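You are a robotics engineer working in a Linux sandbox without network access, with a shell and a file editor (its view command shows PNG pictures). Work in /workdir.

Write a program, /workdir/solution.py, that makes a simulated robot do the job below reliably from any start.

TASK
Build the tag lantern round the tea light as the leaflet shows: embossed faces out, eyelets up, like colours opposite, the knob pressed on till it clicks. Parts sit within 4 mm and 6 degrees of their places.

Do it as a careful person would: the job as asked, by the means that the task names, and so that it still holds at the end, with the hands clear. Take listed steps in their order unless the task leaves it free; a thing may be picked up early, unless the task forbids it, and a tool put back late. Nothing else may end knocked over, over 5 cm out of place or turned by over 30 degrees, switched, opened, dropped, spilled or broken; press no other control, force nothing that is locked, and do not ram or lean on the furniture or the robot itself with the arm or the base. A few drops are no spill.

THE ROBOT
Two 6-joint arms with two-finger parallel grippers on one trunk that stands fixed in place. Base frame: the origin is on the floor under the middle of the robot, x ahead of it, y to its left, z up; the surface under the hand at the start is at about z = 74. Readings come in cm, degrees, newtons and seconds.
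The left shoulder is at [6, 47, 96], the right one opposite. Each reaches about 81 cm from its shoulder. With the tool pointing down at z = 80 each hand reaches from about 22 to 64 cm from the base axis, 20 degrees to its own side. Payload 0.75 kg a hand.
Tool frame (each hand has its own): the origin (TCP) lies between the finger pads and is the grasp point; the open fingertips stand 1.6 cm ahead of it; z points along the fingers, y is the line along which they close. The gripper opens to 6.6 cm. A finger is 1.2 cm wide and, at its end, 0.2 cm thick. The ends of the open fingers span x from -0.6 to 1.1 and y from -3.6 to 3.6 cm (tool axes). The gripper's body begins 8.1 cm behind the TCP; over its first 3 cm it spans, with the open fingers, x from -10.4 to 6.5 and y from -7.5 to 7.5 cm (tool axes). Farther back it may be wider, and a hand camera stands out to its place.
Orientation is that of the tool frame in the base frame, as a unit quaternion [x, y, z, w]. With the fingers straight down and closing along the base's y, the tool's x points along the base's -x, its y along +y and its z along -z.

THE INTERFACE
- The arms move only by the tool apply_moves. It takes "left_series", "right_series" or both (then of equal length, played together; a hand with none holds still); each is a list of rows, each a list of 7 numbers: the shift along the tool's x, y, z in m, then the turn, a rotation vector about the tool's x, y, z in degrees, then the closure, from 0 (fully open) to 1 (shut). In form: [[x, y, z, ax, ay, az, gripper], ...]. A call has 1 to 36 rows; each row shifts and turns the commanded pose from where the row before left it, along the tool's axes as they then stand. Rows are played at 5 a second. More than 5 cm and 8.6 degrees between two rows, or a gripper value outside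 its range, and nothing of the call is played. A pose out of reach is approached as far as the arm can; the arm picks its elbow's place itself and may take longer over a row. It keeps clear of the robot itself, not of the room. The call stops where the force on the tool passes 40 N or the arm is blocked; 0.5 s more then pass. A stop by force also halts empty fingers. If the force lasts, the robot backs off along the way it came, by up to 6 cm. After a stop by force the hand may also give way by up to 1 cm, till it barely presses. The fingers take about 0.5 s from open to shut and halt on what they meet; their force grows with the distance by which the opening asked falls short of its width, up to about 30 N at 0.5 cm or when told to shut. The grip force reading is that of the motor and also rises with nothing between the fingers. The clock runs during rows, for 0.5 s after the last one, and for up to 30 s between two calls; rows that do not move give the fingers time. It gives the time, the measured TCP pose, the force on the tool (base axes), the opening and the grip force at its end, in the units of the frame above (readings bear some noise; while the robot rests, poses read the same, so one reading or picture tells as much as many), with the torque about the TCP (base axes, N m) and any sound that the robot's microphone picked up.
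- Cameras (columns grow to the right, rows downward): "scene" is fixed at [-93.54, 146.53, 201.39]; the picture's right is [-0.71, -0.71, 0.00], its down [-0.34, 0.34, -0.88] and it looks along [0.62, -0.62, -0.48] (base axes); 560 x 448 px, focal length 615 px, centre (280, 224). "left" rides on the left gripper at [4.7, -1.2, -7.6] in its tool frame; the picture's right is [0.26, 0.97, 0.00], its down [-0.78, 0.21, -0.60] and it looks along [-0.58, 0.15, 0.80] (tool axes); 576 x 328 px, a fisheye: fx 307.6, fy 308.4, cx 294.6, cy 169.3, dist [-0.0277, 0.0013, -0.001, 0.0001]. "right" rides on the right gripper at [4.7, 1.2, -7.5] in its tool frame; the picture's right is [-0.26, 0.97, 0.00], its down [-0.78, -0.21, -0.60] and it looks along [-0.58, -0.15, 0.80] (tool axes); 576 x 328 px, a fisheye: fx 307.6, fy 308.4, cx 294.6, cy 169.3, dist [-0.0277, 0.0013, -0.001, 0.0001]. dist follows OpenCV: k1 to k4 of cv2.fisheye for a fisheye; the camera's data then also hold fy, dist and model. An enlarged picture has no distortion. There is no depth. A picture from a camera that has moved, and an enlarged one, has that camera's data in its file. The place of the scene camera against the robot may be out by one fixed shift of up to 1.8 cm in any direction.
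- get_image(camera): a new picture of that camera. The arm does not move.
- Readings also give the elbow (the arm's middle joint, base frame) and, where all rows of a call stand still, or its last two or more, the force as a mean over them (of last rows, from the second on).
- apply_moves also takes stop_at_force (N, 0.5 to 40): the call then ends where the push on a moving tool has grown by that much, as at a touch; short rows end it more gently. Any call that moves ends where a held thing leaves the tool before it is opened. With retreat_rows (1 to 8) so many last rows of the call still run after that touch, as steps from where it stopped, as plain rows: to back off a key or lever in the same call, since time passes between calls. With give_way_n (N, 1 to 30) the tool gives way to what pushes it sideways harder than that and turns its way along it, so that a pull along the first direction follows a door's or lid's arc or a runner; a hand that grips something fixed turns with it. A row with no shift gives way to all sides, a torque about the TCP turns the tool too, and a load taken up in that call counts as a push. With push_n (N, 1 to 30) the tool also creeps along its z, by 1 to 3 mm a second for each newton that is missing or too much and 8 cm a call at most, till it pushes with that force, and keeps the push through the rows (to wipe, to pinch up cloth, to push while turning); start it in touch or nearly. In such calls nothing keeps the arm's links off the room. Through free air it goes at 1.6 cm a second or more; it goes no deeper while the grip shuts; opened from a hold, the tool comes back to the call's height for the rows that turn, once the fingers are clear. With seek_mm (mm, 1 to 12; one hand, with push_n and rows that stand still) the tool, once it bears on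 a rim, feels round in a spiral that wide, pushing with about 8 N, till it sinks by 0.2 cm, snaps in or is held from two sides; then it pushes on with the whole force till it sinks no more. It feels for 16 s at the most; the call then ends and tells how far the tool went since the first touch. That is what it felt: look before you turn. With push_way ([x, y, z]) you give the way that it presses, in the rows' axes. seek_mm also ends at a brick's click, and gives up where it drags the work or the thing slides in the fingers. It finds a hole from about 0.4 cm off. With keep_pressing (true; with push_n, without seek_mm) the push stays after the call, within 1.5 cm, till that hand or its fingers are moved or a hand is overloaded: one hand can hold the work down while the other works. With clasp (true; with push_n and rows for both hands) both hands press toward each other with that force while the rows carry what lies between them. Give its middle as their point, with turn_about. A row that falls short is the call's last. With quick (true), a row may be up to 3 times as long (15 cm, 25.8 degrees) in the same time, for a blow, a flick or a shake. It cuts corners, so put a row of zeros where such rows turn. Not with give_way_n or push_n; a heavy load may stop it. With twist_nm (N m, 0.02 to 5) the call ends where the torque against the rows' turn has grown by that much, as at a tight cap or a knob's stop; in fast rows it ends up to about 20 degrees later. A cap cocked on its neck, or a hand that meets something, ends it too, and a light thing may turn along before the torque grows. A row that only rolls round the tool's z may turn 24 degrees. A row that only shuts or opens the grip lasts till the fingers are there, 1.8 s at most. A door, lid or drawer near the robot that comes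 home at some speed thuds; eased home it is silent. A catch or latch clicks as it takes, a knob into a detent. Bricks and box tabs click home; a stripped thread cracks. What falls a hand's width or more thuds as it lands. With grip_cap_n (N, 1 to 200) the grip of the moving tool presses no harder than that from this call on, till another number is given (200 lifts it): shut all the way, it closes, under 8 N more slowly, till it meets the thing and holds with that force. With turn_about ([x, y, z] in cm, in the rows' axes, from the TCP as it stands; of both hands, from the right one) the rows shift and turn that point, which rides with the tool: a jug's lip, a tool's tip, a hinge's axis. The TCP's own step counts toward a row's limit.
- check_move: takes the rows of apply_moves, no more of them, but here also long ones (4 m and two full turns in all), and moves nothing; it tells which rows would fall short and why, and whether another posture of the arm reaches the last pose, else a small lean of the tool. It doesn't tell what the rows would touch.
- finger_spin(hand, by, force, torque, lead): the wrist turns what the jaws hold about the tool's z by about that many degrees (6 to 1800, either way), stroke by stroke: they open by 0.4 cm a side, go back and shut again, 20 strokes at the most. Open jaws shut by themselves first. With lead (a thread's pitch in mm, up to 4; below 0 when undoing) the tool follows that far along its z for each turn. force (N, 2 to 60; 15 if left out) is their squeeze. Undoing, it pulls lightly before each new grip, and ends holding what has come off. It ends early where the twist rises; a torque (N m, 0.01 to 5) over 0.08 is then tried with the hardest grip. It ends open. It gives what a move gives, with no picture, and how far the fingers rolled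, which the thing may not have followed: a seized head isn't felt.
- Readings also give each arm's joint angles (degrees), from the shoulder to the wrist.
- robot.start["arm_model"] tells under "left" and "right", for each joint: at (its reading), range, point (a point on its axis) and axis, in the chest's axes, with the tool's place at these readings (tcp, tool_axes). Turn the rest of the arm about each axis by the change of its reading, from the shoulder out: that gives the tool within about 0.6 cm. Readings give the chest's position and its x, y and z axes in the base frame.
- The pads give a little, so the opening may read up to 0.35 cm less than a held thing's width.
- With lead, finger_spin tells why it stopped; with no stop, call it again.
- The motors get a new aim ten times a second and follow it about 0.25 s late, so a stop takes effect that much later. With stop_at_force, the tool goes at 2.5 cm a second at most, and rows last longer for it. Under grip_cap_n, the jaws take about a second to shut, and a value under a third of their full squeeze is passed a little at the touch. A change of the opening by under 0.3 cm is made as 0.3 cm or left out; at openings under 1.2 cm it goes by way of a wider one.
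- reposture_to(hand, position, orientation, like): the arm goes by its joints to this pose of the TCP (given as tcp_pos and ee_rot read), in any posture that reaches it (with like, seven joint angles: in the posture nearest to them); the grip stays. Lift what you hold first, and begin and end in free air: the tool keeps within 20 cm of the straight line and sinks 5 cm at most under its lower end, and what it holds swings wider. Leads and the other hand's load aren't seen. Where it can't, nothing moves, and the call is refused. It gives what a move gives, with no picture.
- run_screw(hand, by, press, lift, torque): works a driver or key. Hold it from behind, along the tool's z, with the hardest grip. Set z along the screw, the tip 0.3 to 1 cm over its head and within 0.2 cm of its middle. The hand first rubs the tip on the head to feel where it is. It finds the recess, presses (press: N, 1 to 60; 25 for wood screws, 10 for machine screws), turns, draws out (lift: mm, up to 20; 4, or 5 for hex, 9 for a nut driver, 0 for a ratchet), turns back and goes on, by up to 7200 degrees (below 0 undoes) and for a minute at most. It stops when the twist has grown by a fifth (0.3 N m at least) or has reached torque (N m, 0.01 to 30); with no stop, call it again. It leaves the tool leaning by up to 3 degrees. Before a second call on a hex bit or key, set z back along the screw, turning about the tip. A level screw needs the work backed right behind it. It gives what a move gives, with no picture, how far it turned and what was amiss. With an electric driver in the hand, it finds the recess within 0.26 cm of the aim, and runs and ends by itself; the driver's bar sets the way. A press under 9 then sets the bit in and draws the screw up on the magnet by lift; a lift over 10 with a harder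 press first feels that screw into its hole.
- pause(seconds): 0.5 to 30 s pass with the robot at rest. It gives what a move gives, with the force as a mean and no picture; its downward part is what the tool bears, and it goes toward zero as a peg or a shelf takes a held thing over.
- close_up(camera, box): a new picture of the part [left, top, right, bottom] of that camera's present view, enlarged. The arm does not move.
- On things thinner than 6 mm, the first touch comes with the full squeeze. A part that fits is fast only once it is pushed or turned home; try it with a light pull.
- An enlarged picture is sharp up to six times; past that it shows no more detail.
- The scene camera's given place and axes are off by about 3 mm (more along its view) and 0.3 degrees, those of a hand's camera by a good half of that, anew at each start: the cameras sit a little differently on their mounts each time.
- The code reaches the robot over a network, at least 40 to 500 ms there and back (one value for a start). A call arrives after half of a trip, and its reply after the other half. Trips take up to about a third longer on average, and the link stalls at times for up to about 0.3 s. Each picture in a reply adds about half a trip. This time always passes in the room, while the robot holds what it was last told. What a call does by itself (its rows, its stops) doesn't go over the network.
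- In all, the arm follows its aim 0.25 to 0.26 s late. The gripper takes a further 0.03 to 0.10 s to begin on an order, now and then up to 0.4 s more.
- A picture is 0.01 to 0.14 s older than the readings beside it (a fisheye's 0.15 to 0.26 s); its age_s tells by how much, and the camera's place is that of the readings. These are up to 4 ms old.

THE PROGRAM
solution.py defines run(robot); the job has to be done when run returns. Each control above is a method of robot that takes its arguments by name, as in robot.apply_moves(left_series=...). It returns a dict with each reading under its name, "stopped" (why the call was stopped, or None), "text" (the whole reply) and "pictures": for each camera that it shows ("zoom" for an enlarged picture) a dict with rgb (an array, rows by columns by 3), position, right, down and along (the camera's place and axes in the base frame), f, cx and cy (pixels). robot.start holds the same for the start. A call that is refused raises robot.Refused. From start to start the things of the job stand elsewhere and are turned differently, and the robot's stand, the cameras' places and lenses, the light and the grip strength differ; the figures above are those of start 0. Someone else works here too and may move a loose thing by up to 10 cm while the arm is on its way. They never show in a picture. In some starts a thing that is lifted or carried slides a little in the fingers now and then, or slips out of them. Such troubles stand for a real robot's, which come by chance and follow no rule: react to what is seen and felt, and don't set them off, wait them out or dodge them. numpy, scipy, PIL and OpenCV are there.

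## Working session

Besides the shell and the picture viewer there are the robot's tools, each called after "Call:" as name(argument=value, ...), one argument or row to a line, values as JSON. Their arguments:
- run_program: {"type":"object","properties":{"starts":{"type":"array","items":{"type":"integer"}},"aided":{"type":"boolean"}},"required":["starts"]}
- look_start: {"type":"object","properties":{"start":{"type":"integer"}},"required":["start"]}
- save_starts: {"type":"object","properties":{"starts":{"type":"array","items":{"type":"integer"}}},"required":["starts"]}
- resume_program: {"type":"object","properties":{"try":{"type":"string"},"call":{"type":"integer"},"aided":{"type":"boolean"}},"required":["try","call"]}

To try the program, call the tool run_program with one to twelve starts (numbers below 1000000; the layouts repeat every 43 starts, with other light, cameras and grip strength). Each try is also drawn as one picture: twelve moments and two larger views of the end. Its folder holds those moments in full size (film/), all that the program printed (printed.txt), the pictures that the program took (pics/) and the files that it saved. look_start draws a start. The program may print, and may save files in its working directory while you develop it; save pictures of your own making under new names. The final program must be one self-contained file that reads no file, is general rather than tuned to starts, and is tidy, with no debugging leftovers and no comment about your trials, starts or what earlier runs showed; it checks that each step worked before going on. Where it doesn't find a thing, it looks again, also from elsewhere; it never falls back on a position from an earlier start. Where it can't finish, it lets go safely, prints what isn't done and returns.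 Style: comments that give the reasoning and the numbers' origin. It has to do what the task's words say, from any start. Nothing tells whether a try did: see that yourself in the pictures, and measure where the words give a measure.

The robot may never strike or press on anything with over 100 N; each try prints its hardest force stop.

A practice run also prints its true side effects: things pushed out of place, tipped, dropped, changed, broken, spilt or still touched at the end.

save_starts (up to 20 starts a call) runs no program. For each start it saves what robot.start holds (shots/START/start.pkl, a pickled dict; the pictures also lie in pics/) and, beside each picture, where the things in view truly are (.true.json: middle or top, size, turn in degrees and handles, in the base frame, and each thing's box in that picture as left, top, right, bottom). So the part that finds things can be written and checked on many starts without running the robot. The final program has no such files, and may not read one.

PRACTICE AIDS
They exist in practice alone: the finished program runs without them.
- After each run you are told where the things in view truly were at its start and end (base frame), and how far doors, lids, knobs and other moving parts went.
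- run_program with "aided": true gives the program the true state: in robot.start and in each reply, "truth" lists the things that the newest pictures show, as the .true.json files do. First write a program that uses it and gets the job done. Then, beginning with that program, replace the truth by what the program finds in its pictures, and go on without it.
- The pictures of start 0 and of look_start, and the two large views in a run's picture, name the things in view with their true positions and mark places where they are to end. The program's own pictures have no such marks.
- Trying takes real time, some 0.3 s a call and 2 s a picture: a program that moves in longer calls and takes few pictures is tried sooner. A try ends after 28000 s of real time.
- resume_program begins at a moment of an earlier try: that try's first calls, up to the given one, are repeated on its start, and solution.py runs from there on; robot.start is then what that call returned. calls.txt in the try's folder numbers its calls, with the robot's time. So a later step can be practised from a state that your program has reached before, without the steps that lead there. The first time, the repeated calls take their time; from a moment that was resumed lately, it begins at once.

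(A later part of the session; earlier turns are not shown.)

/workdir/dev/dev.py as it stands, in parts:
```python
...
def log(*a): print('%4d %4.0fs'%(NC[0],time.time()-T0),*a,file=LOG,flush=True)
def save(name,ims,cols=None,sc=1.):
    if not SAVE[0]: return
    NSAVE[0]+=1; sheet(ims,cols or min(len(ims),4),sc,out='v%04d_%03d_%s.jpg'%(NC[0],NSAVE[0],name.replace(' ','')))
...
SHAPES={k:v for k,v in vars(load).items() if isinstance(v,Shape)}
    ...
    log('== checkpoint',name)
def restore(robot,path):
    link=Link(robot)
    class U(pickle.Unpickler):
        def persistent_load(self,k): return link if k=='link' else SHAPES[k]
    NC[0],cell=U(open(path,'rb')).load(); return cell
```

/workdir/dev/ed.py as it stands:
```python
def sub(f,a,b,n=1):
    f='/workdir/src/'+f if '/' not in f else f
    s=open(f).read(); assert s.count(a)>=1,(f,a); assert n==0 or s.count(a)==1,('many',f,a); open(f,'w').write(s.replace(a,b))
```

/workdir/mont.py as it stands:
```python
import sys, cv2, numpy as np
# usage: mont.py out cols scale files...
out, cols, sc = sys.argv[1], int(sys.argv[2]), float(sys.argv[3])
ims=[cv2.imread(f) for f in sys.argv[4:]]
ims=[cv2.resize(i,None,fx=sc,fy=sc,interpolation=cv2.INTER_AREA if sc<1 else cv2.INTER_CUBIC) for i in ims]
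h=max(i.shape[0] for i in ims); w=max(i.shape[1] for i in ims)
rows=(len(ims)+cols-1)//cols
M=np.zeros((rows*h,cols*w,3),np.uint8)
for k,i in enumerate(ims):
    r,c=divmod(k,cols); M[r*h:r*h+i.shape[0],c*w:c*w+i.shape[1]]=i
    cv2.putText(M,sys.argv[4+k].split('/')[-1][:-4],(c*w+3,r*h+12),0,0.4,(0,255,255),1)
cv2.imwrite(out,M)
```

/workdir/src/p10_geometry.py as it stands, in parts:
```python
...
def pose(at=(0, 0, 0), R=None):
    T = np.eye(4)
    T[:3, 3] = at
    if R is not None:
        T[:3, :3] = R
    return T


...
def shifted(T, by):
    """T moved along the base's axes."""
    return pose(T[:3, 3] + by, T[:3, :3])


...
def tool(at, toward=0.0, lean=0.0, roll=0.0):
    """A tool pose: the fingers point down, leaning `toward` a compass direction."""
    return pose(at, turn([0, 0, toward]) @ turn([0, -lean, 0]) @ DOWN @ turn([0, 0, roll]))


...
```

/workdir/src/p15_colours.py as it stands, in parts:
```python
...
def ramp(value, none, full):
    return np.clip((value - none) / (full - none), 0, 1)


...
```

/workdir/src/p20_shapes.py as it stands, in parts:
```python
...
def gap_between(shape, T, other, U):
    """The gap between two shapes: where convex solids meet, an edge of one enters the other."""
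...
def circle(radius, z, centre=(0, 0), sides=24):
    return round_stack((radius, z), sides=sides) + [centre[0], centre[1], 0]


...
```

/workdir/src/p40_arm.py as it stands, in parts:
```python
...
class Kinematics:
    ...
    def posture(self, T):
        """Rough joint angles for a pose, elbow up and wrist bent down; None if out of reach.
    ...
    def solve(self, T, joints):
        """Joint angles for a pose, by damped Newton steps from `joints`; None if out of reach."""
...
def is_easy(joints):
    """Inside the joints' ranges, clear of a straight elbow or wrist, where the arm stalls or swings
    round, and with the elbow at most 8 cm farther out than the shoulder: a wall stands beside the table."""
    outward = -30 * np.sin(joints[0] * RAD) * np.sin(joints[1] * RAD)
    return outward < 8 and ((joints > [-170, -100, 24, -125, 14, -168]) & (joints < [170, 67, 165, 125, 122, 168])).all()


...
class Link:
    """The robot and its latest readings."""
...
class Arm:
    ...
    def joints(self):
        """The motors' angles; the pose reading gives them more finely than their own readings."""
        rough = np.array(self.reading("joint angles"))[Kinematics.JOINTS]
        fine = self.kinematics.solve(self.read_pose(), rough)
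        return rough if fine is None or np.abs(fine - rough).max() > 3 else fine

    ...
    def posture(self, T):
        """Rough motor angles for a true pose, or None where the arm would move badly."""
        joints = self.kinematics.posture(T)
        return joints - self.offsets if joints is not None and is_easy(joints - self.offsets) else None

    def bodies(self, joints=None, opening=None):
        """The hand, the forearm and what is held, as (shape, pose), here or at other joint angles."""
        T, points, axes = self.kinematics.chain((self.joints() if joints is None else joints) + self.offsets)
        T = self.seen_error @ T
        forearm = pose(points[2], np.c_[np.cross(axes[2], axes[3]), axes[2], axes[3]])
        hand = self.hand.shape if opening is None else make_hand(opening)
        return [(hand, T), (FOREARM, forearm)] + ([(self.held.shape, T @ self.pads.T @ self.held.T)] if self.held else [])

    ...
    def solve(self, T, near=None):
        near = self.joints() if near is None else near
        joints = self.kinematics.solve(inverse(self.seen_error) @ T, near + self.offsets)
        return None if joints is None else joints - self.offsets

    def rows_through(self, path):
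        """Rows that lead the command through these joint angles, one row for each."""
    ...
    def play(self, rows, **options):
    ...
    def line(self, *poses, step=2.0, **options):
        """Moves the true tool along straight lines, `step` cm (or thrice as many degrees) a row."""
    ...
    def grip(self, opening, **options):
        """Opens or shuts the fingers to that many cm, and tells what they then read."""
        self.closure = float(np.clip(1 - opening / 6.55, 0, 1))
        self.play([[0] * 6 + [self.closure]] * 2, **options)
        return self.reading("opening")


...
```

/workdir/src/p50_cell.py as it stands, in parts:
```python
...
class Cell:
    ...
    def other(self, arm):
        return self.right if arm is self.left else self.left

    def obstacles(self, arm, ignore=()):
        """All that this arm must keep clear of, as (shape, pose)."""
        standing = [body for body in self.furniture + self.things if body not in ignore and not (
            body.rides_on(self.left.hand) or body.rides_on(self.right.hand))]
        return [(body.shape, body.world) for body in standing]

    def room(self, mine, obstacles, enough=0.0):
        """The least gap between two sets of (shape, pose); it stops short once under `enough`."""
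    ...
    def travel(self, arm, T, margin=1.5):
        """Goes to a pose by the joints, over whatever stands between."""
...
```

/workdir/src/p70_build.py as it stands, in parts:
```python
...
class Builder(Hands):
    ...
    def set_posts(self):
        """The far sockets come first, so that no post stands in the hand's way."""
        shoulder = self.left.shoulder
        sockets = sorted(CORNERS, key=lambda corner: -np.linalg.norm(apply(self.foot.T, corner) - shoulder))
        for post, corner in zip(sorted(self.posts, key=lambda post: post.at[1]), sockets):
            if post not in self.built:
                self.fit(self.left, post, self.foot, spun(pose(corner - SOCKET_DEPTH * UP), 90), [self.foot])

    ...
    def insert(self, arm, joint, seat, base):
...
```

```bash
cd /workdir && python - <<'E'
import cv2,numpy as np
ims=[cv2.imread(f'runs/023_start1/pics/{n}_zoom.png') for n in (449,452,459,461)]
ims=[(np.clip(i/255,0,1)**0.6*255).astype('u1') for i in ims]
ims=[cv2.resize(i,(750,750),interpolation=cv2.INTER_CUBIC) for i in ims]
cv2.imwrite('/tmp/a.png',np.vstack([np.hstack(ims[:2]),np.hstack(ims[2:])]))
E
```

```text
(no output)
```

View /tmp/a.png

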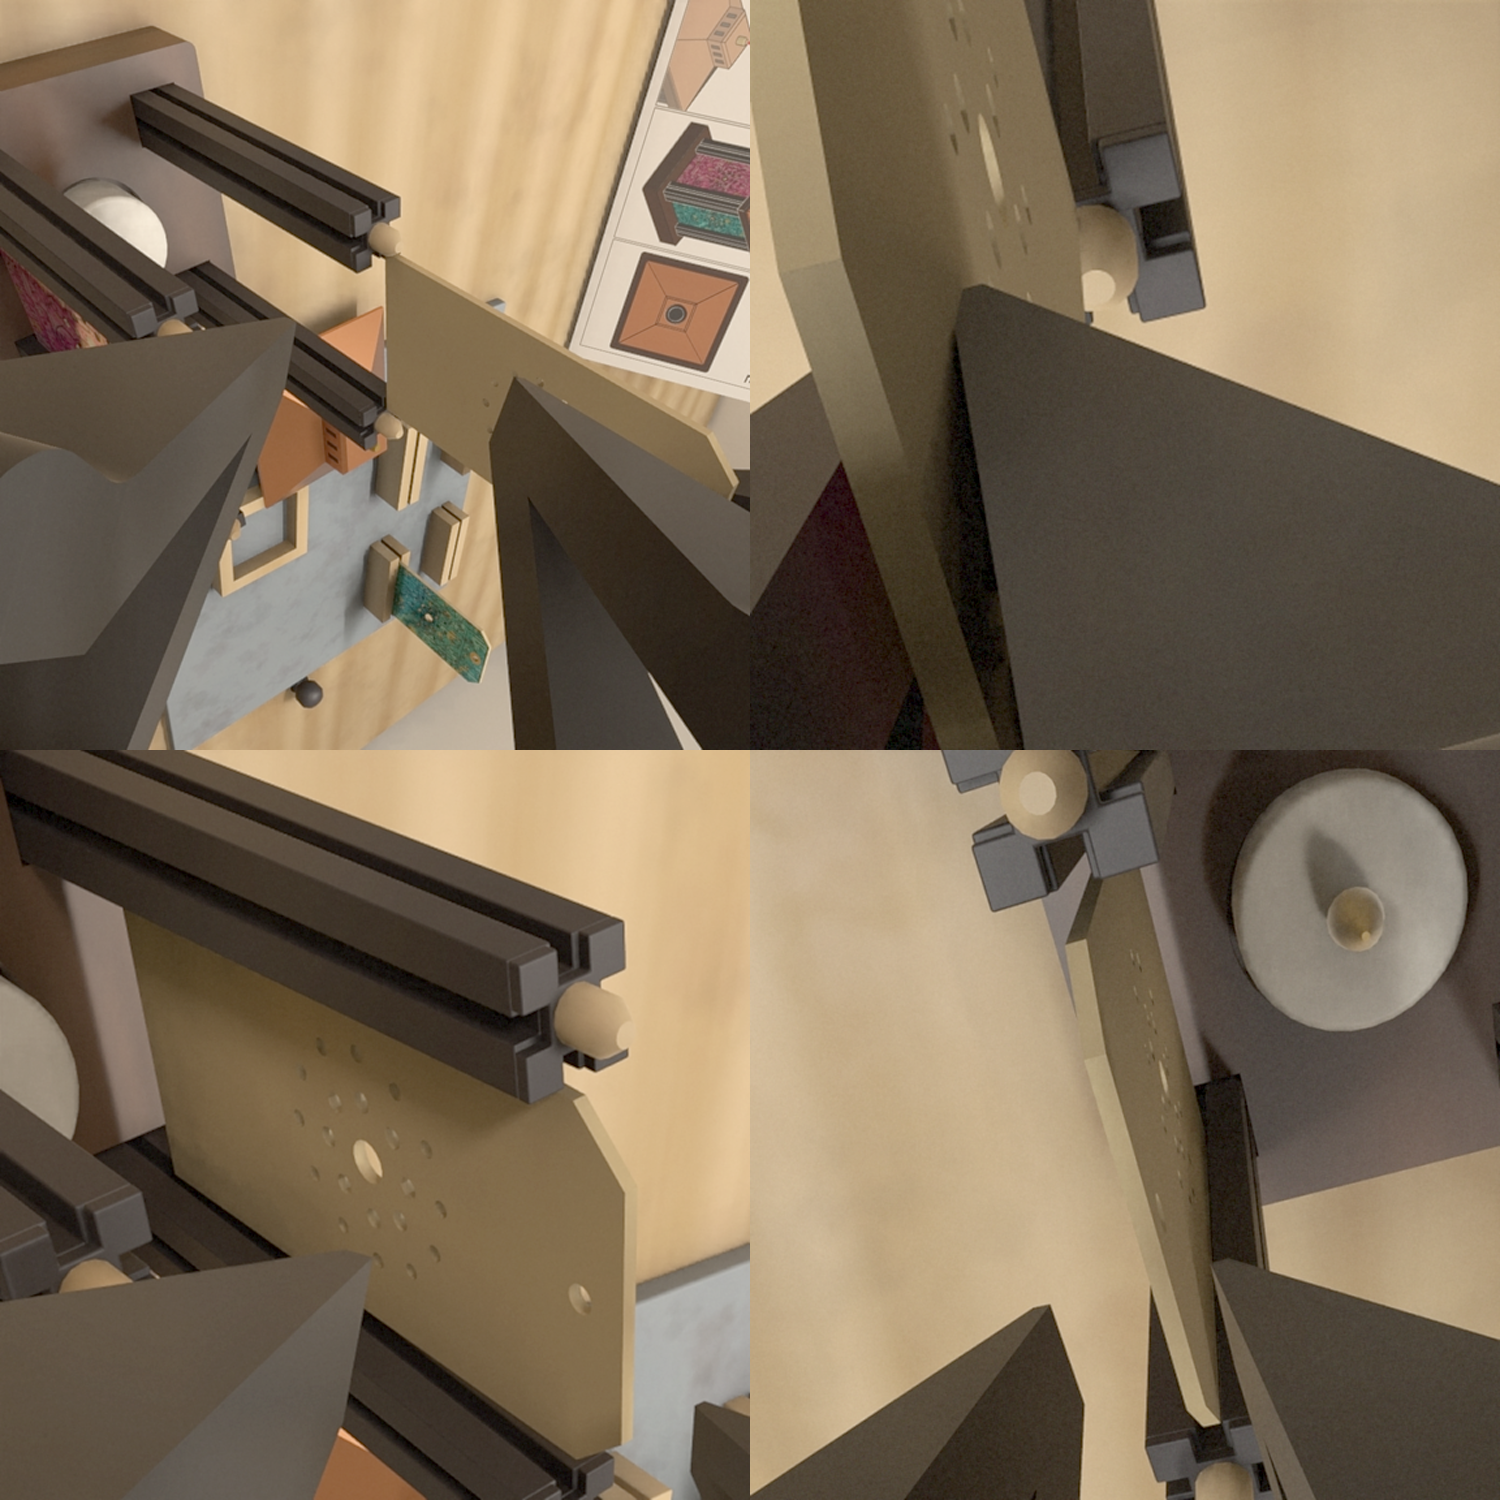

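```bash
cd /workdir && cat > solution.py <<'E'
import sys; sys.path.insert(0,'/workdir/dev')
from dev import *
def run(robot):
    try:
        c=Cell(robot); a=c.right
        c.travel(a,tool((36,-15,103),-10)); a.line(tool((38,-10,99),-10)); a.grip(0)
        q0=a.joints(); cmd=a.kinematics.solve(a.command,q0); out=[]
        for j in range(6):
            amp=[.7,1.2,.6,.6,.5,.6][j]; n=10
            seq=list(np.linspace(0,amp,n+1)[1:])+list(np.linspace(amp,-amp,2*n+1)[1:])+list(np.linspace(-amp,0,n+1)[1:])
            for s in seq:
                q=cmd.copy(); q[j]+=s
                a.play(a.rows_through([q,q]))
                out.append(np.r_[j,s,a.joints()-cmd])
        np.save('ramp.npy',np.array(out))
    except Exception: log(traceback.format_exc())
E
```

```text
(no output)
```

Call:
run_program(
  starts=[1,7],
  aided=true,
)

```text
start 1: the program ran to its end; ended at 315 s after 243 calls; force stops 0; side effects: none; picture: runs/024_start1/film.png
truly, at the start (base frame, cm): lantern foot middle [50.5, 1.0, 75.1], turned -37.0 degrees; battery tea light middle [51.9, 12.1, 76.3], turned 124.0 degrees; grooved post middle [63.2, 34.3, 81.5], turned -96.0 degrees; grooved post middle [62.6, 28.4, 81.5], turned -96.0 degrees; grooved post middle [62.0, 22.4, 81.5], turned -96.0 degrees; grooved post middle [61.5, 16.4, 81.5], turned -96.0 degrees; pink pierced tag middle [54.0, -23.0, 80.2], turned -90.0 degrees; teal pierced tag middle [54.0, -34.0, 80.2], turned -90.0 degrees; pink pierced tag middle [60.0, -34.0, 80.2], turned -90.0 degrees; teal pierced tag middle [60.0, -23.0, 80.2], turned -90.0 degrees; lantern top frame middle [48.7, 34.2, 76.1], turned 45.0 degrees; copper roof middle [47.6, -16.9, 77.5], turned -84.0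 degrees; roof knob middle [47.5, -43.1, 75.1], turned 136.0 degrees; lantern tag board middle [50.0, -28.5, 75.5], turned -90.0 degrees
truly, at the end (base frame, cm): lantern foot middle [50.5, 1.0, 75.1], turned -37.0 degrees; battery tea light middle [51.9, 12.1, 76.3], turned 124.0 degrees; grooved post middle [63.2, 34.3, 81.5], turned -96.0 degrees; grooved post middle [62.6, 28.4, 81.5], turned -96.0 degrees; grooved post middle [62.0, 22.4, 81.5], turned -96.0 degrees; grooved post middle [61.5, 16.4, 81.5], turned -96.0 degrees; pink pierced tag middle [54.0, -23.0, 80.2], turned -90.0 degrees; teal pierced tag middle [54.0, -34.0, 80.2], turned -90.0 degrees; pink pierced tag middle [60.0, -34.0, 80.2], turned -90.0 degrees; teal pierced tag middle [60.0, -23.0, 80.2], turned -90.0 degrees; lantern top frame middle [48.7, 34.2, 76.1], turned 45.0 degrees; copper roof middle [47.6, -16.9, 77.5], turned -84.0 degrees; roof knob middle [47.5, -43.1, 75.1], turned 136.0 degrees; lantern tag board middle [50.0, -28.5, 75.5], turned -90.0 degrees

start 7: the program ran to its end; ended at 318 s after 243 calls; force stops 0; side effects: none; picture: runs/024_start7/film.png
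truly, at the start (base frame, cm): lantern foot middle [34.9, -2.2, 75.1], turned 35.0 degrees; battery tea light middle [47.2, 12.3, 76.3], turned -179.0 degrees; grooved post middle [48.5, 35.5, 81.5], turned -90.0 degrees; grooved post middle [48.5, 29.5, 81.5], turned -90.0 degrees; grooved post middle [48.5, 23.5, 81.5], turned -90.0 degrees; grooved post middle [48.5, 17.5, 81.5], turned -90.0 degrees; pink pierced tag middle [42.7, -21.2, 80.2], turned -86.0 degrees; teal pierced tag middle [43.4, -32.2, 80.2], turned -86.0 degrees; pink pierced tag middle [49.4, -31.8, 80.2], turned -86.0 degrees; teal pierced tag middle [48.7, -20.8, 80.2], turned -86.0 degrees; lantern top frame middle [41.2, 39.7, 75.5], turned 94.0 degrees; copper roof middle [33.6, -16.3, 77.5], turned 112.0 degrees; roof knob middle [35.1, -29.3, 75.9], turned 141.0 degrees; lantern tag board middle [39.1, -27.0, 75.5], turned -86.0 degrees; lantern post board middle [40.0, 26.5, 75.1], turned -90.0 degrees; lantern leaflet middle [71.4, -2.6, 87.3], turned -76.0 degrees
truly, at the end (base frame, cm): lantern foot middle [34.9, -2.2, 75.1], turned 35.0 degrees; battery tea light middle [47.2, 12.3, 76.3], turned -179.0 degrees; grooved post middle [48.5, 35.5, 81.5], turned -90.0 degrees; grooved post middle [48.5, 29.5, 81.5], turned -90.0 degrees; grooved post middle [48.5, 23.5, 81.5], turned -90.0 degrees; grooved post middle [48.5, 17.5, 81.5], turned -90.0 degrees; pink pierced tag middle [42.7, -21.2, 80.2], turned -86.0 degrees; teal pierced tag middle [43.4, -32.2, 80.2], turned -86.0 degrees; pink pierced tag middle [49.4, -31.8, 80.2], turned -86.0 degrees; teal pierced tag middle [48.7, -20.8, 80.2], turned -86.0 degrees; lantern top frame middle [41.2, 39.7, 75.5], turned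 94.0 degrees; copper roof middle [33.6, -16.3, 77.5], turned 112.0 degrees; roof knob middle [35.1, -29.3, 75.9], turned 141.0 degrees; lantern tag board middle [39.1, -27.0, 75.5], turned -86.0 degrees; lantern post board middle [40.0, 26.5, 75.1], turned -90.0 degrees; lantern leaflet middle [71.4, -2.6, 87.3], turned -76.0 degrees
```

```bash
cd /workdir && python - <<'E'
import numpy as np, cv2
W,H=300,300
M=np.full((2*H,6*W,3),255,np.uint8)
for r,s in enumerate((1,7)):
    A=np.load(f'runs/024_start{s}/ramp.npy')
    for j in range(6):
        B=A[A[:,0]==j]; x=B[:,1]; y=B[:,2+j]; y=y-(y.max()+y.min())/2; a=x.max()*1.1
        P=np.c_[j*W+W/2+x/a*W/2, r*H+H/2-y/a*H/2].astype(np.int32)
        cv2.polylines(M,[P],False,(200,0,0),1)
        for p in P: cv2.circle(M,tuple(map(int,p)),2,(0,0,255),-1)
        cv2.rectangle(M,(j*W,r*H),(j*W+W,r*H+H),(0,0,0),1); cv2.putText(M,f'j{j} +-{a:.2f}',(j*W+5,r*H+15),0,.5,(0,0,0),1)
        print(s,j,'others moved',np.ptp(B[:,2:],axis=0).round(2))
cv2.imwrite('/tmp/a.png',M)
E
```

```text
1 0 others moved [0.78 0.26 0.58 0.13 0.66 0.26]
1 1 others moved [0.19 0.93 0.89 0.31 0.83 0.25]
1 2 others moved [0.09 0.39 1.65 0.19 0.95 0.17]
1 3 others moved [0.08 0.16 0.38 1.03 0.49 0.08]
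1 4 others moved [0.07 0.16 0.58 0.25 0.82 0.18]
1 5 others moved [0.07 0.18 0.65 0.26 0.85 0.75]
7 0 others moved [0.75 0.38 0.73 0.36 0.79 0.16]
7 1 others moved [0.19 0.93 0.64 0.29 1.12 0.15]
7 2 others moved [0.12 0.39 1.32 0.2  0.79 0.14]
7 3 others moved [0.07 0.25 0.69 0.61 0.87 0.17]
7 4 others moved [0.08 0.25 0.59 0.19 0.88 0.14]
7 5 others moved [0.1  0.18 0.38 0.41 0.69 0.42]
```

View /tmp/a.png

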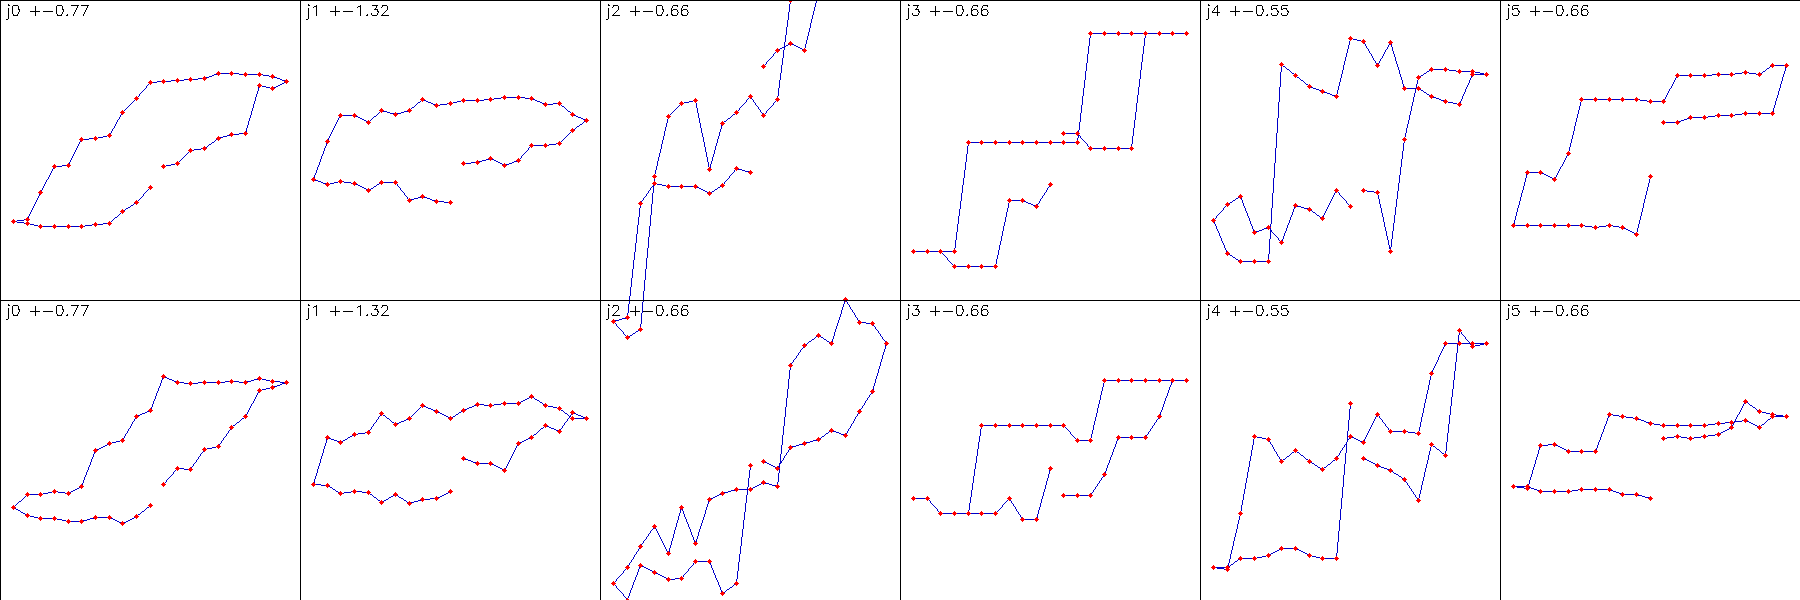

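```bash
cd /workdir && tail -42 runs/024_start1/moves.txt | cut -c1-140; python - <<'E'
import numpy as np
np.set_printoptions(precision=2,suppress=True,linewidth=150)
A=np.load('runs/024_start1/ramp.npy'); print(A[-40:-20])
E
```

```text
202 apply_moves right 2 {} t 262.2 [38.23, -9.67, 98.82] q [49.4, 27.8, 0.0, 64.0, -0.5, 88.0, 59.8] F [2.5, 2.6, 1.5] op 0.0  []
203 apply_moves right 2 {} t 263.4 [38.22, -9.68, 98.8] q [49.4, 27.8, 0.0, 64.0, -0.5, 88.0, 59.8] F [2.2, 2.5, 1.9] op 0.0  []
204 apply_moves right 2 {} t 264.7 [38.21, -9.68, 98.79] q [49.4, 27.8, 0.0, 64.1, -0.5, 88.0, 59.8] F [3.5, 3.8, 1.5] op 0.0  []
205 apply_moves right 2 {} t 265.9 [38.2, -9.69, 98.78] q [49.4, 27.8, 0.0, 64.1, -0.5, 88.0, 59.8] F [3.5, 4.2, 0.9] op 0.0  []
206 apply_moves right 2 {} t 267.3 [38.17, -9.7, 98.76] q [49.4, 27.8, 0.0, 64.1, -0.5, 88.0, 59.8] F [2.4, 3.1, 1.9] op 0.0  []
207 apply_moves right 2 {} t 268.6 [38.17, -9.7, 98.76] q [49.4, 27.8, 0.0, 64.1, -0.5, 88.0, 59.8] F [1.4, 1.0, 0.1] op 0.0  []
208 apply_moves right 2 {} t 269.9 [38.16, -9.7, 98.75] q [49.4, 27.8, 0.0, 64.2, -0.5, 88.0, 59.8] F [0.3, 1.5, 0.6] op 0.0  []
209 apply_moves right 2 {} t 271.1 [38.16, -9.7, 98.75] q [49.4, 27.8, 0.0, 64.2, -0.5, 88.0, 59.8] F [0.7, 0.7, 0.4] op 0.0  []
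210 apply_moves right 2 {} t 272.4 [38.15, -9.7, 98.75] q [49.4, 27.8, 0.0, 64.2, -0.5, 88.0, 59.8] F [1.4, 1.1, -0.1] op 0.0  []
211 apply_moves right 2 {} t 273.7 [38.15, -9.7, 98.74] q [49.4, 27.8, 0.0, 64.2, -0.5, 88.0, 59.8] F [1.9, 1.0, 0.3] op 0.0  []
212 apply_moves right 2 {} t 275.0 [38.15, -9.7, 98.74] q [49.4, 27.8, 0.0, 64.2, -0.5, 88.0, 59.8] F [0.4, 0.6, 0.0] op 0.0  []
213 apply_moves right 2 {} t 276.3 [38.1, -9.78, 98.84] q [49.4, 27.8, 0.0, 64.0, -0.5, 88.5, 60.0] F [-4.7, -4.7, -2.3] op 0.0  []
214 apply_moves right 2 {} t 277.6 [38.11, -9.77, 98.85] q [49.4, 27.8, 0.0, 64.0, -0.5, 88.5, 60.0] F [-1.6, -1.3, -0.3] op 0.0  []
215 apply_moves right 2 {} t 278.9 [38.11, -9.67, 98.85] q [49.4, 27.8, 0.0, 64.0, -0.2, 88.2, 60.0] F [1.0, 0.7, 0.4] op 0.0  []
216 apply_moves right 2 {} t 280.2 [38.11, -9.66, 98.84] q [49.4, 27.8, 0.0, 64.0, -0.2, 88.2, 60.0] F [-0.5, 0.9, 1.1] op 0.0  []
217 apply_moves right 2 {} t 281.4 [38.11, -9.67, 98.84] q [49.4, 27.8, 0.0, 64.0, -0.2, 88.2, 60.0] F [-0.7, -1.9, -0.3] op 0.0  []
218 apply_moves right 2 {} t 282.7 [38.11, -9.67, 98.83] q [49.4, 27.8, 0.0, 64.0, -0.2, 88.2, 60.0] F [2.6, 2.7, 1.1] op 0.0  []
219 apply_moves right 2 {} t 284.0 [38.11, -9.68, 98.82] q [49.4, 27.8, 0.0, 64.0, -0.2, 88.2, 60.0] F [2.0, 1.7, 1.5] op 0.0  []
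220 apply_moves right 2 {} t 285.3 [38.11, -9.68, 98.82] q [49.4, 27.8, 0.0, 64.0, -0.2, 88.2, 60.0] F [-0.2, -0.6, 0.0] op 0.0  []
221 apply_moves right 2 {} t 286.7 [38.11, -9.68, 98.82] q [49.4, 27.8, 0.0, 64.0, -0.2, 88.2, 60.0] F [-1.4, 0.4, -1.4] op 0.0  []
222 apply_moves right 2 {} t 288.0 [38.11, -9.68, 98.82] q [49.4, 27.8, 0.0, 64.0, -0.2, 88.2, 59.8] F [0.4, 1.4, 0.8] op 0.0  []
223 apply_moves right 2 {} t 289.2 [38.11, -9.68, 98.82] q [49.4, 27.8, 0.0, 64.0, -0.2, 88.2, 59.8] F [0.6, 1.0, 1.0] op 0.0  []
224 apply_moves right 2 {} t 290.5 [38.11, -9.67, 98.68] q [49.4, 27.8, 0.0, 64.3, -0.2, 87.9, 59.8] F [3.4, 4.1, 2.4] op 0.0  []
225 apply_moves right 2 {} t 291.8 [38.11, -9.67, 98.67] q [49.4, 27.8, 0.0, 64.3, -0.2, 87.9, 59.8] F [4.1, 4.3, 2.0] op 0.0  []
226 apply_moves right 2 {} t 293.1 [38.1, -9.68, 98.66] q [49.4, 27.8, 0.0, 64.4, -0.2, 87.9, 59.8] F [1.6, 2.7, 1.1] op 0.0  []
227 apply_moves right 2 {} t 294.4 [38.1, -9.68, 98.66] q [49.4, 27.8, 0.0, 64.4, -0.2, 87.9, 59.8] F [2.0, 1.6, 1.0] op 0.0  []
228 apply_moves right 2 {} t 295.7 [38.09, -9.69, 98.66] q [49.4, 27.8, 0.0, 64.4, -0.2, 87.9, 59.8] F [-0.6, -0.6, -0.4] op 0.0  []
229 apply_moves right 2 {} t 297.0 [38.1, -9.69, 98.67] q [49.4, 27.8, 0.0, 64.4, -0.2, 87.9, 59.5] F [-0.5, 0.1, -1.0] op 0.0  []
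230 apply_moves right 2 {} t 298.2 [38.1, -9.69, 98.67] q [49.4, 27.8, 0.0, 64.4, -0.2, 87.9, 59.5] F [2.7, 3.7, 0.8] op 0.0  []
231 apply_moves right 2 {} t 299.5 [38.09, -9.7, 98.66] q [49.4, 27.8, 0.0, 64.4, -0.2, 87.9, 59.5] F [3.6, 3.9, 1.1] op 0.0  []
232 apply_moves right 2 {} t 300.8 [38.09, -9.7, 98.66] q [49.4, 27.8, 0.0, 64.4, -0.2, 87.9, 59.5] F [2.4, 2.6, 0.5] op 0.0  []
233 apply_moves right 2 {} t 302.2 [38.09, -9.71, 98.66] q [49.4, 27.7, 0.0, 64.4, -0.2, 87.9, 59.3] F [-1.1, -1.5, -0.9] op 0.0  []
234 apply_moves right 2 {} t 303.5 [38.09, -9.71, 98.67] q [49.4, 27.7, 0.0, 64.4, -0.3, 87.9, 59.3] F [-0.8, 0.0, -1.1] op 0.0  []
235 apply_moves right 2 {} t 304.7 [38.09, -9.71, 98.67] q [49.4, 27.7, 0.0, 64.4, -0.3, 87.9, 59.2] F [-0.5, -0.7, -1.2] op 0.0  []
236 apply_moves right 2 {} t 306.0 [38.09, -9.71, 98.68] q [49.4, 27.7, 0.0, 64.4, -0.3, 87.9, 59.2] F [0.4, -0.1, -0.5] op 0.0  []
237 apply_moves right 2 {} t 307.2 [38.09, -9.71, 98.68] q [49.4, 27.7, 0.0, 64.4, -0.3, 87.9, 59.2] F [-0.2, -0.2, -0.9] op 0.0  []
238 apply_moves right 2 {} t 308.6 [38.09, -9.71, 98.69] q [49.4, 27.7, 0.0, 64.4, -0.3, 87.9, 59.2] F [-1.5, -0.8, -1.4] op 0.0  []
239 apply_moves right 2 {} t 309.9 [38.1, -9.71, 98.69] q [49.4, 27.7, 0.0, 64.4, -0.3, 87.9, 59.2] F [0.1, 0.0, -0.1] op 0.0  []
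240 apply_moves right 2 {} t 311.2 [38.08, -9.72, 98.76] q [49.4, 27.7, 0.0, 64.3, -0.3, 88.1, 59.2] F [-1.8, -2.2, -2.2] op 0.0  []
241 apply_moves right 2 {} t 312.4 [38.09, -9.72, 98.76] q [49.4, 27.7, 0.0, 64.3, -0.3, 88.1, 59.2] F [-1.9, -1.7, 0.4] op 0.0  []
242 apply_moves right 2 {} t 313.7 [38.11, -9.7, 98.76] q [49.4, 27.7, 0.0, 64.3, -0.3, 88.0, 59.2] F [0.0, 1.0, -0.5] op 0.0  []
243 apply_moves right 2 {} t 315.0 [38.11, -9.7, 98.76] q [49.4, 27.7, 0.0, 64.3, -0.3, 88.0, 59.4] F [1.0, 1.3, 0.4] op 0.0  []
[[ 5.    0.06  0.15  0.49 -0.42 -0.69  0.05  0.35]
 [ 5.    0.12  0.16  0.46 -0.35 -0.69  0.01  0.35]
 [ 5.    0.18  0.17  0.4  -0.21 -0.69 -0.06  0.37]
 [ 5.    0.24  0.17  0.4  -0.21 -0.69 -0.06  0.37]
 [ 5.    0.3   0.18  0.38 -0.16 -0.69 -0.09  0.38]
 [ 5.    0.36  0.18  0.38 -0.16 -0.69 -0.09  0.38]
 [ 5.    0.42  0.19  0.37 -0.14 -0.69 -0.1   0.39]
 [ 5.    0.48  0.19  0.37 -0.12 -0.69 -0.12  0.39]
 [ 5.    0.54  0.19  0.37 -0.12 -0.69 -0.12  0.39]
 [ 5.    0.6   0.18  0.48 -0.5  -0.7   0.55  0.6 ]
 [ 5.    0.54  0.18  0.51 -0.57 -0.7   0.59  0.6 ]
 [ 5.    0.48  0.15  0.38 -0.36 -0.43  0.14  0.56]
 [ 5.    0.42  0.15  0.4  -0.37 -0.43  0.13  0.57]
 [ 5.    0.36  0.15  0.39 -0.34 -0.43  0.12  0.56]
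 [ 5.    0.3   0.15  0.39 -0.32 -0.43  0.1   0.56]
 [ 5.    0.24  0.14  0.37 -0.28 -0.43  0.07  0.55]
 [ 5.    0.18  0.14  0.37 -0.28 -0.43  0.07  0.55]
 [ 5.    0.12  0.14  0.37 -0.28 -0.43  0.07  0.55]
 [ 5.    0.06  0.14  0.37 -0.28 -0.43  0.07  0.44]
 [ 5.    0.    0.14  0.37 -0.28 -0.43  0.07  0.44]]
```

```bash
cd /workdir && python mont.py /tmp/a.png 2 0.75 runs/023_start1/v0325_045_take.jpg runs/023_start1/v0376_049_take.jpg runs/023_start1/v0494_059_take.jpg runs/023_start1/v0281_041_take.jpg && python -c "
import cv2; print(cv2.imread('/tmp/a.png').shape)"
```

```text
(864, 1728, 3)
```

View /tmp/a.png

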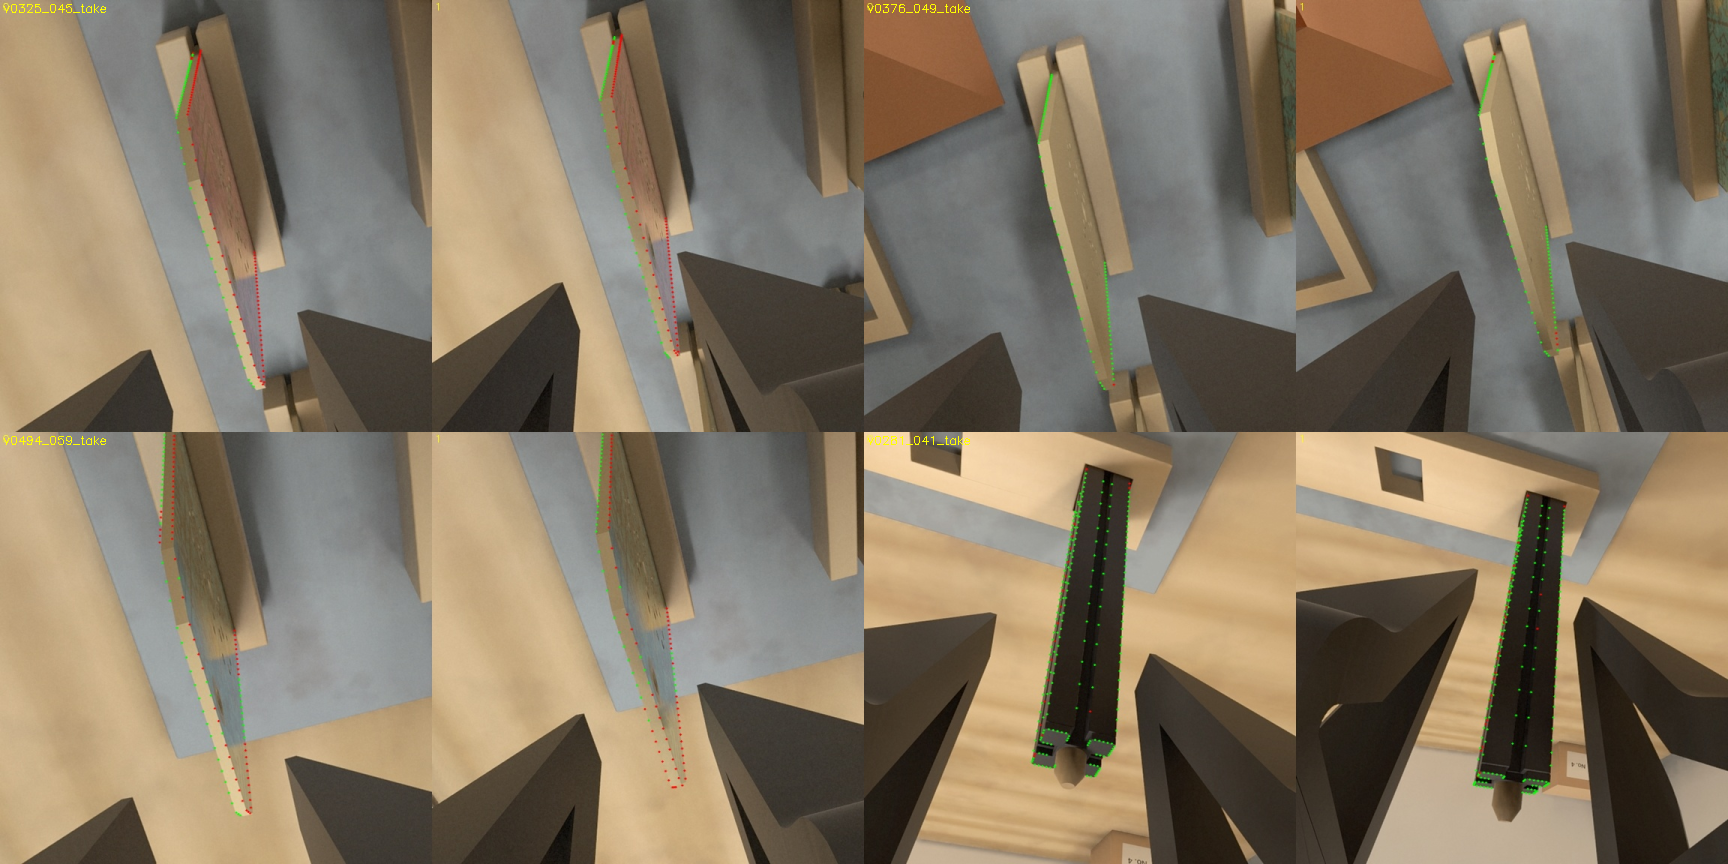

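```bash
cd /workdir && python - <<'E'
import sys; sys.path.insert(0,'dev')
from ed import sub
sub('/workdir/dev/dev.py','''def restore(robot,path):''','''def dump(name,cell,*extra):
    with open(f'{name}.pkl','wb') as f: P(f).dump(({k:v for k,v in cell.link.readings.items() if k not in('pictures','truth')},cell,extra))
def offline(path):
    class R: start={}
    link=Link(R)
    class U(pickle.Unpickler):
        def persistent_load(self,k): return link if k=='link' else SHAPES[k]
    link.readings,cell,extra=U(open(path,'rb')).load(); return cell,extra
def dump_on_trouble(cls,name):
    f=getattr(cls,name)
    def w(self,*a,**k):
        try: return f(self,*a,**k)
        except Trouble as t:
            log('!!',name,t)
            try: dump(f'fail_{NC[0]}_{name}',self,[list(x) if hasattr(x,'__next__') else x for x in a],k)
            except Exception as e: log('no dump',e)
            raise
    setattr(cls,name,w)
for n in ('travel','viewpoint'): dump_on_trouble(Cell,n)
dump_on_trouble(Hands,'plan')
def restore(robot,path):''')
E
cat > solution.py <<'E'
import sys; sys.path.insert(0,'/workdir/dev')
from dev import *
def run(robot):
    try:
        c=restore(robot,'/workdir/runs/023_start7/cp_02.pkl'); c.set_posts()
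    except Exception: log(traceback.format_exc())
E
```

```text
(no output)
```

Call:
resume_program(
  try="023_start7",
  call=111,
  aided=true,
)

```text
start 7: the program ran to its end; ended at 263 s after 2 calls; force stops 0; side effects: none; picture: runs/025_start7/film.png
truly, at the start (base frame, cm): lantern foot middle [34.9, -2.2, 75.1], turned 35.0 degrees; battery tea light middle [47.2, 12.3, 76.3], turned -179.0 degrees; grooved post middle [48.5, 35.5, 81.5], turned -90.0 degrees; grooved post middle [48.5, 29.5, 81.5], turned -90.0 degrees; grooved post middle [48.5, 23.5, 81.5], turned -90.0 degrees; grooved post middle [48.5, 17.5, 81.5], turned -90.0 degrees; pink pierced tag middle [42.7, -21.2, 80.2], turned -86.0 degrees; teal pierced tag middle [43.4, -32.2, 80.2], turned -86.0 degrees; pink pierced tag middle [49.4, -31.8, 80.2], turned -86.0 degrees; teal pierced tag middle [48.7, -20.8, 80.2], turned -86.0 degrees; lantern top frame middle [41.2, 39.7, 75.5], turned 94.0 degrees; copper roof middle [33.6, -16.3, 77.5], turned 112.0 degrees; roof knob middle [35.1, -29.3, 75.9], turned 141.0 degrees; lantern tag board middle [39.1, -27.0, 75.5], turned -86.0 degrees; lantern post board middle [40.0, 26.5, 75.1], turned -90.0 degrees; lantern leaflet middle [71.4, -2.6, 87.3], turned -76.0 degrees
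truly, at the end (base frame, cm): lantern foot middle [34.2, -4.1, 75.1], turned 11.0 degrees; battery tea light middle [34.2, -4.2, 77.5], turned 48.0 degrees; grooved post middle [48.5, 35.5, 81.5], turned -90.0 degrees; grooved post middle [48.5, 29.5, 81.5], turned -90.0 degrees; grooved post middle [48.5, 23.5, 81.5], turned -90.0 degrees; grooved post middle [48.5, 17.5, 81.5], turned -90.0 degrees; pink pierced tag middle [42.7, -21.2, 80.2], turned -86.0 degrees; teal pierced tag middle [43.4, -32.2, 80.2], turned -86.0 degrees; pink pierced tag middle [49.4, -31.8, 80.2], turned -86.0 degrees; teal pierced tag middle [48.7, -20.8, 80.2], turned -86.0 degrees; lantern top frame middle [41.2, 39.7, 75.5], turned 94.0 degrees; copper roof middle [33.6, -16.3, 77.5], turned 112.0 degrees; roof knob middle [35.1, -29.3, 75.9], turned 141.0 degrees; lantern tag board middle [39.1, -27.0, 75.5], turned -86.0 degrees; lantern post board middle [40.0, 26.5, 75.1], turned -90.0 degrees; lantern leaflet middle [71.4, -2.6, 87.3], turned -76.0 degrees
```

```bash
cd /workdir/dev && cat > /tmp/t.py <<'E'
import sys; sys.path.insert(0,'/workdir/dev')
from dev import *
c,(a,k)=offline(glob.glob('/workdir/runs/025_start7/fail_*travel.pkl')[0])
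arm,T=a
obs=c.obstacles(arm)+c.other(arm).bodies()
names=[b.name or 'furn' for b in c.furniture+c.things]+['ohand','ofore']
for q in (arm.joints(),arm.solve(T,arm.posture(T))):
    print(q,is_easy(q),arm.pose(q)[:3,3])
    for i,(s,U) in enumerate(arm.bodies(q)):
        print('  ',i,[(n,round(gap_between(s,U,o,V),2)) for n,(o,V) in zip(names,obs) if gap_between(s,U,o,V)<3])
for d in (0,2,4,6,8,12):
  for nm,U in (('up',shifted(T,d*UP)),('back',T@pose([0,0,-d]))):
    q=arm.solve(U,arm.posture(T)); print(nm,d,q,is_easy(q),round(c.room(arm.bodies(q),obs,-9),2))
E
cd /tmp && python t.py
```

```text
[ 55.2   45.44  66.03  15.2   58.93 -62.98] True [35.15 -2.   82.68]
   0 [('tea light', np.float64(2.02))]
   1 []
[ 40.56  26.26  93.78 -16.21  45.49  48.87] True [46.78 17.97 86.61]
   0 [('post', np.float64(0.92)), ('post', np.float64(2.05))]
   1 []
up 0 [ 40.56  26.26  93.78 -16.21  45.49  48.87] True 0.92
back 0 [ 40.56  26.26  93.78 -16.21  45.49  48.87] True 0.92
up 2 [ 40.56  24.48  92.46 -15.36  48.45  47.62] True 0.92
back 2 [ 41.14  23.71  93.99 -15.73  47.87  48.57] True 0.95
up 4 [ 40.56  22.87  90.89 -14.62  51.49  46.44] True 1.53
back 4 [ 41.74  21.29  93.95 -15.28  50.38  48.28] True 1.7
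up 6 [ 40.56  21.45  89.06 -13.97  54.61  45.33] True 3.21
back 6 [ 42.35  18.99  93.67 -14.87  53.02  48.01] True 3.32
up 8 [ 40.56  20.24  86.94 -13.4   57.83  44.27] True 4.73
back 8 [ 42.97  16.84  93.12 -14.51  55.77  47.76] True 3.3
up 12 [ 40.56  18.42  81.87 -12.47  64.49  42.3 ] True 6.0
back 12 [ 44.26  13.    91.27 -13.92  61.58  47.33] True 4.66
```

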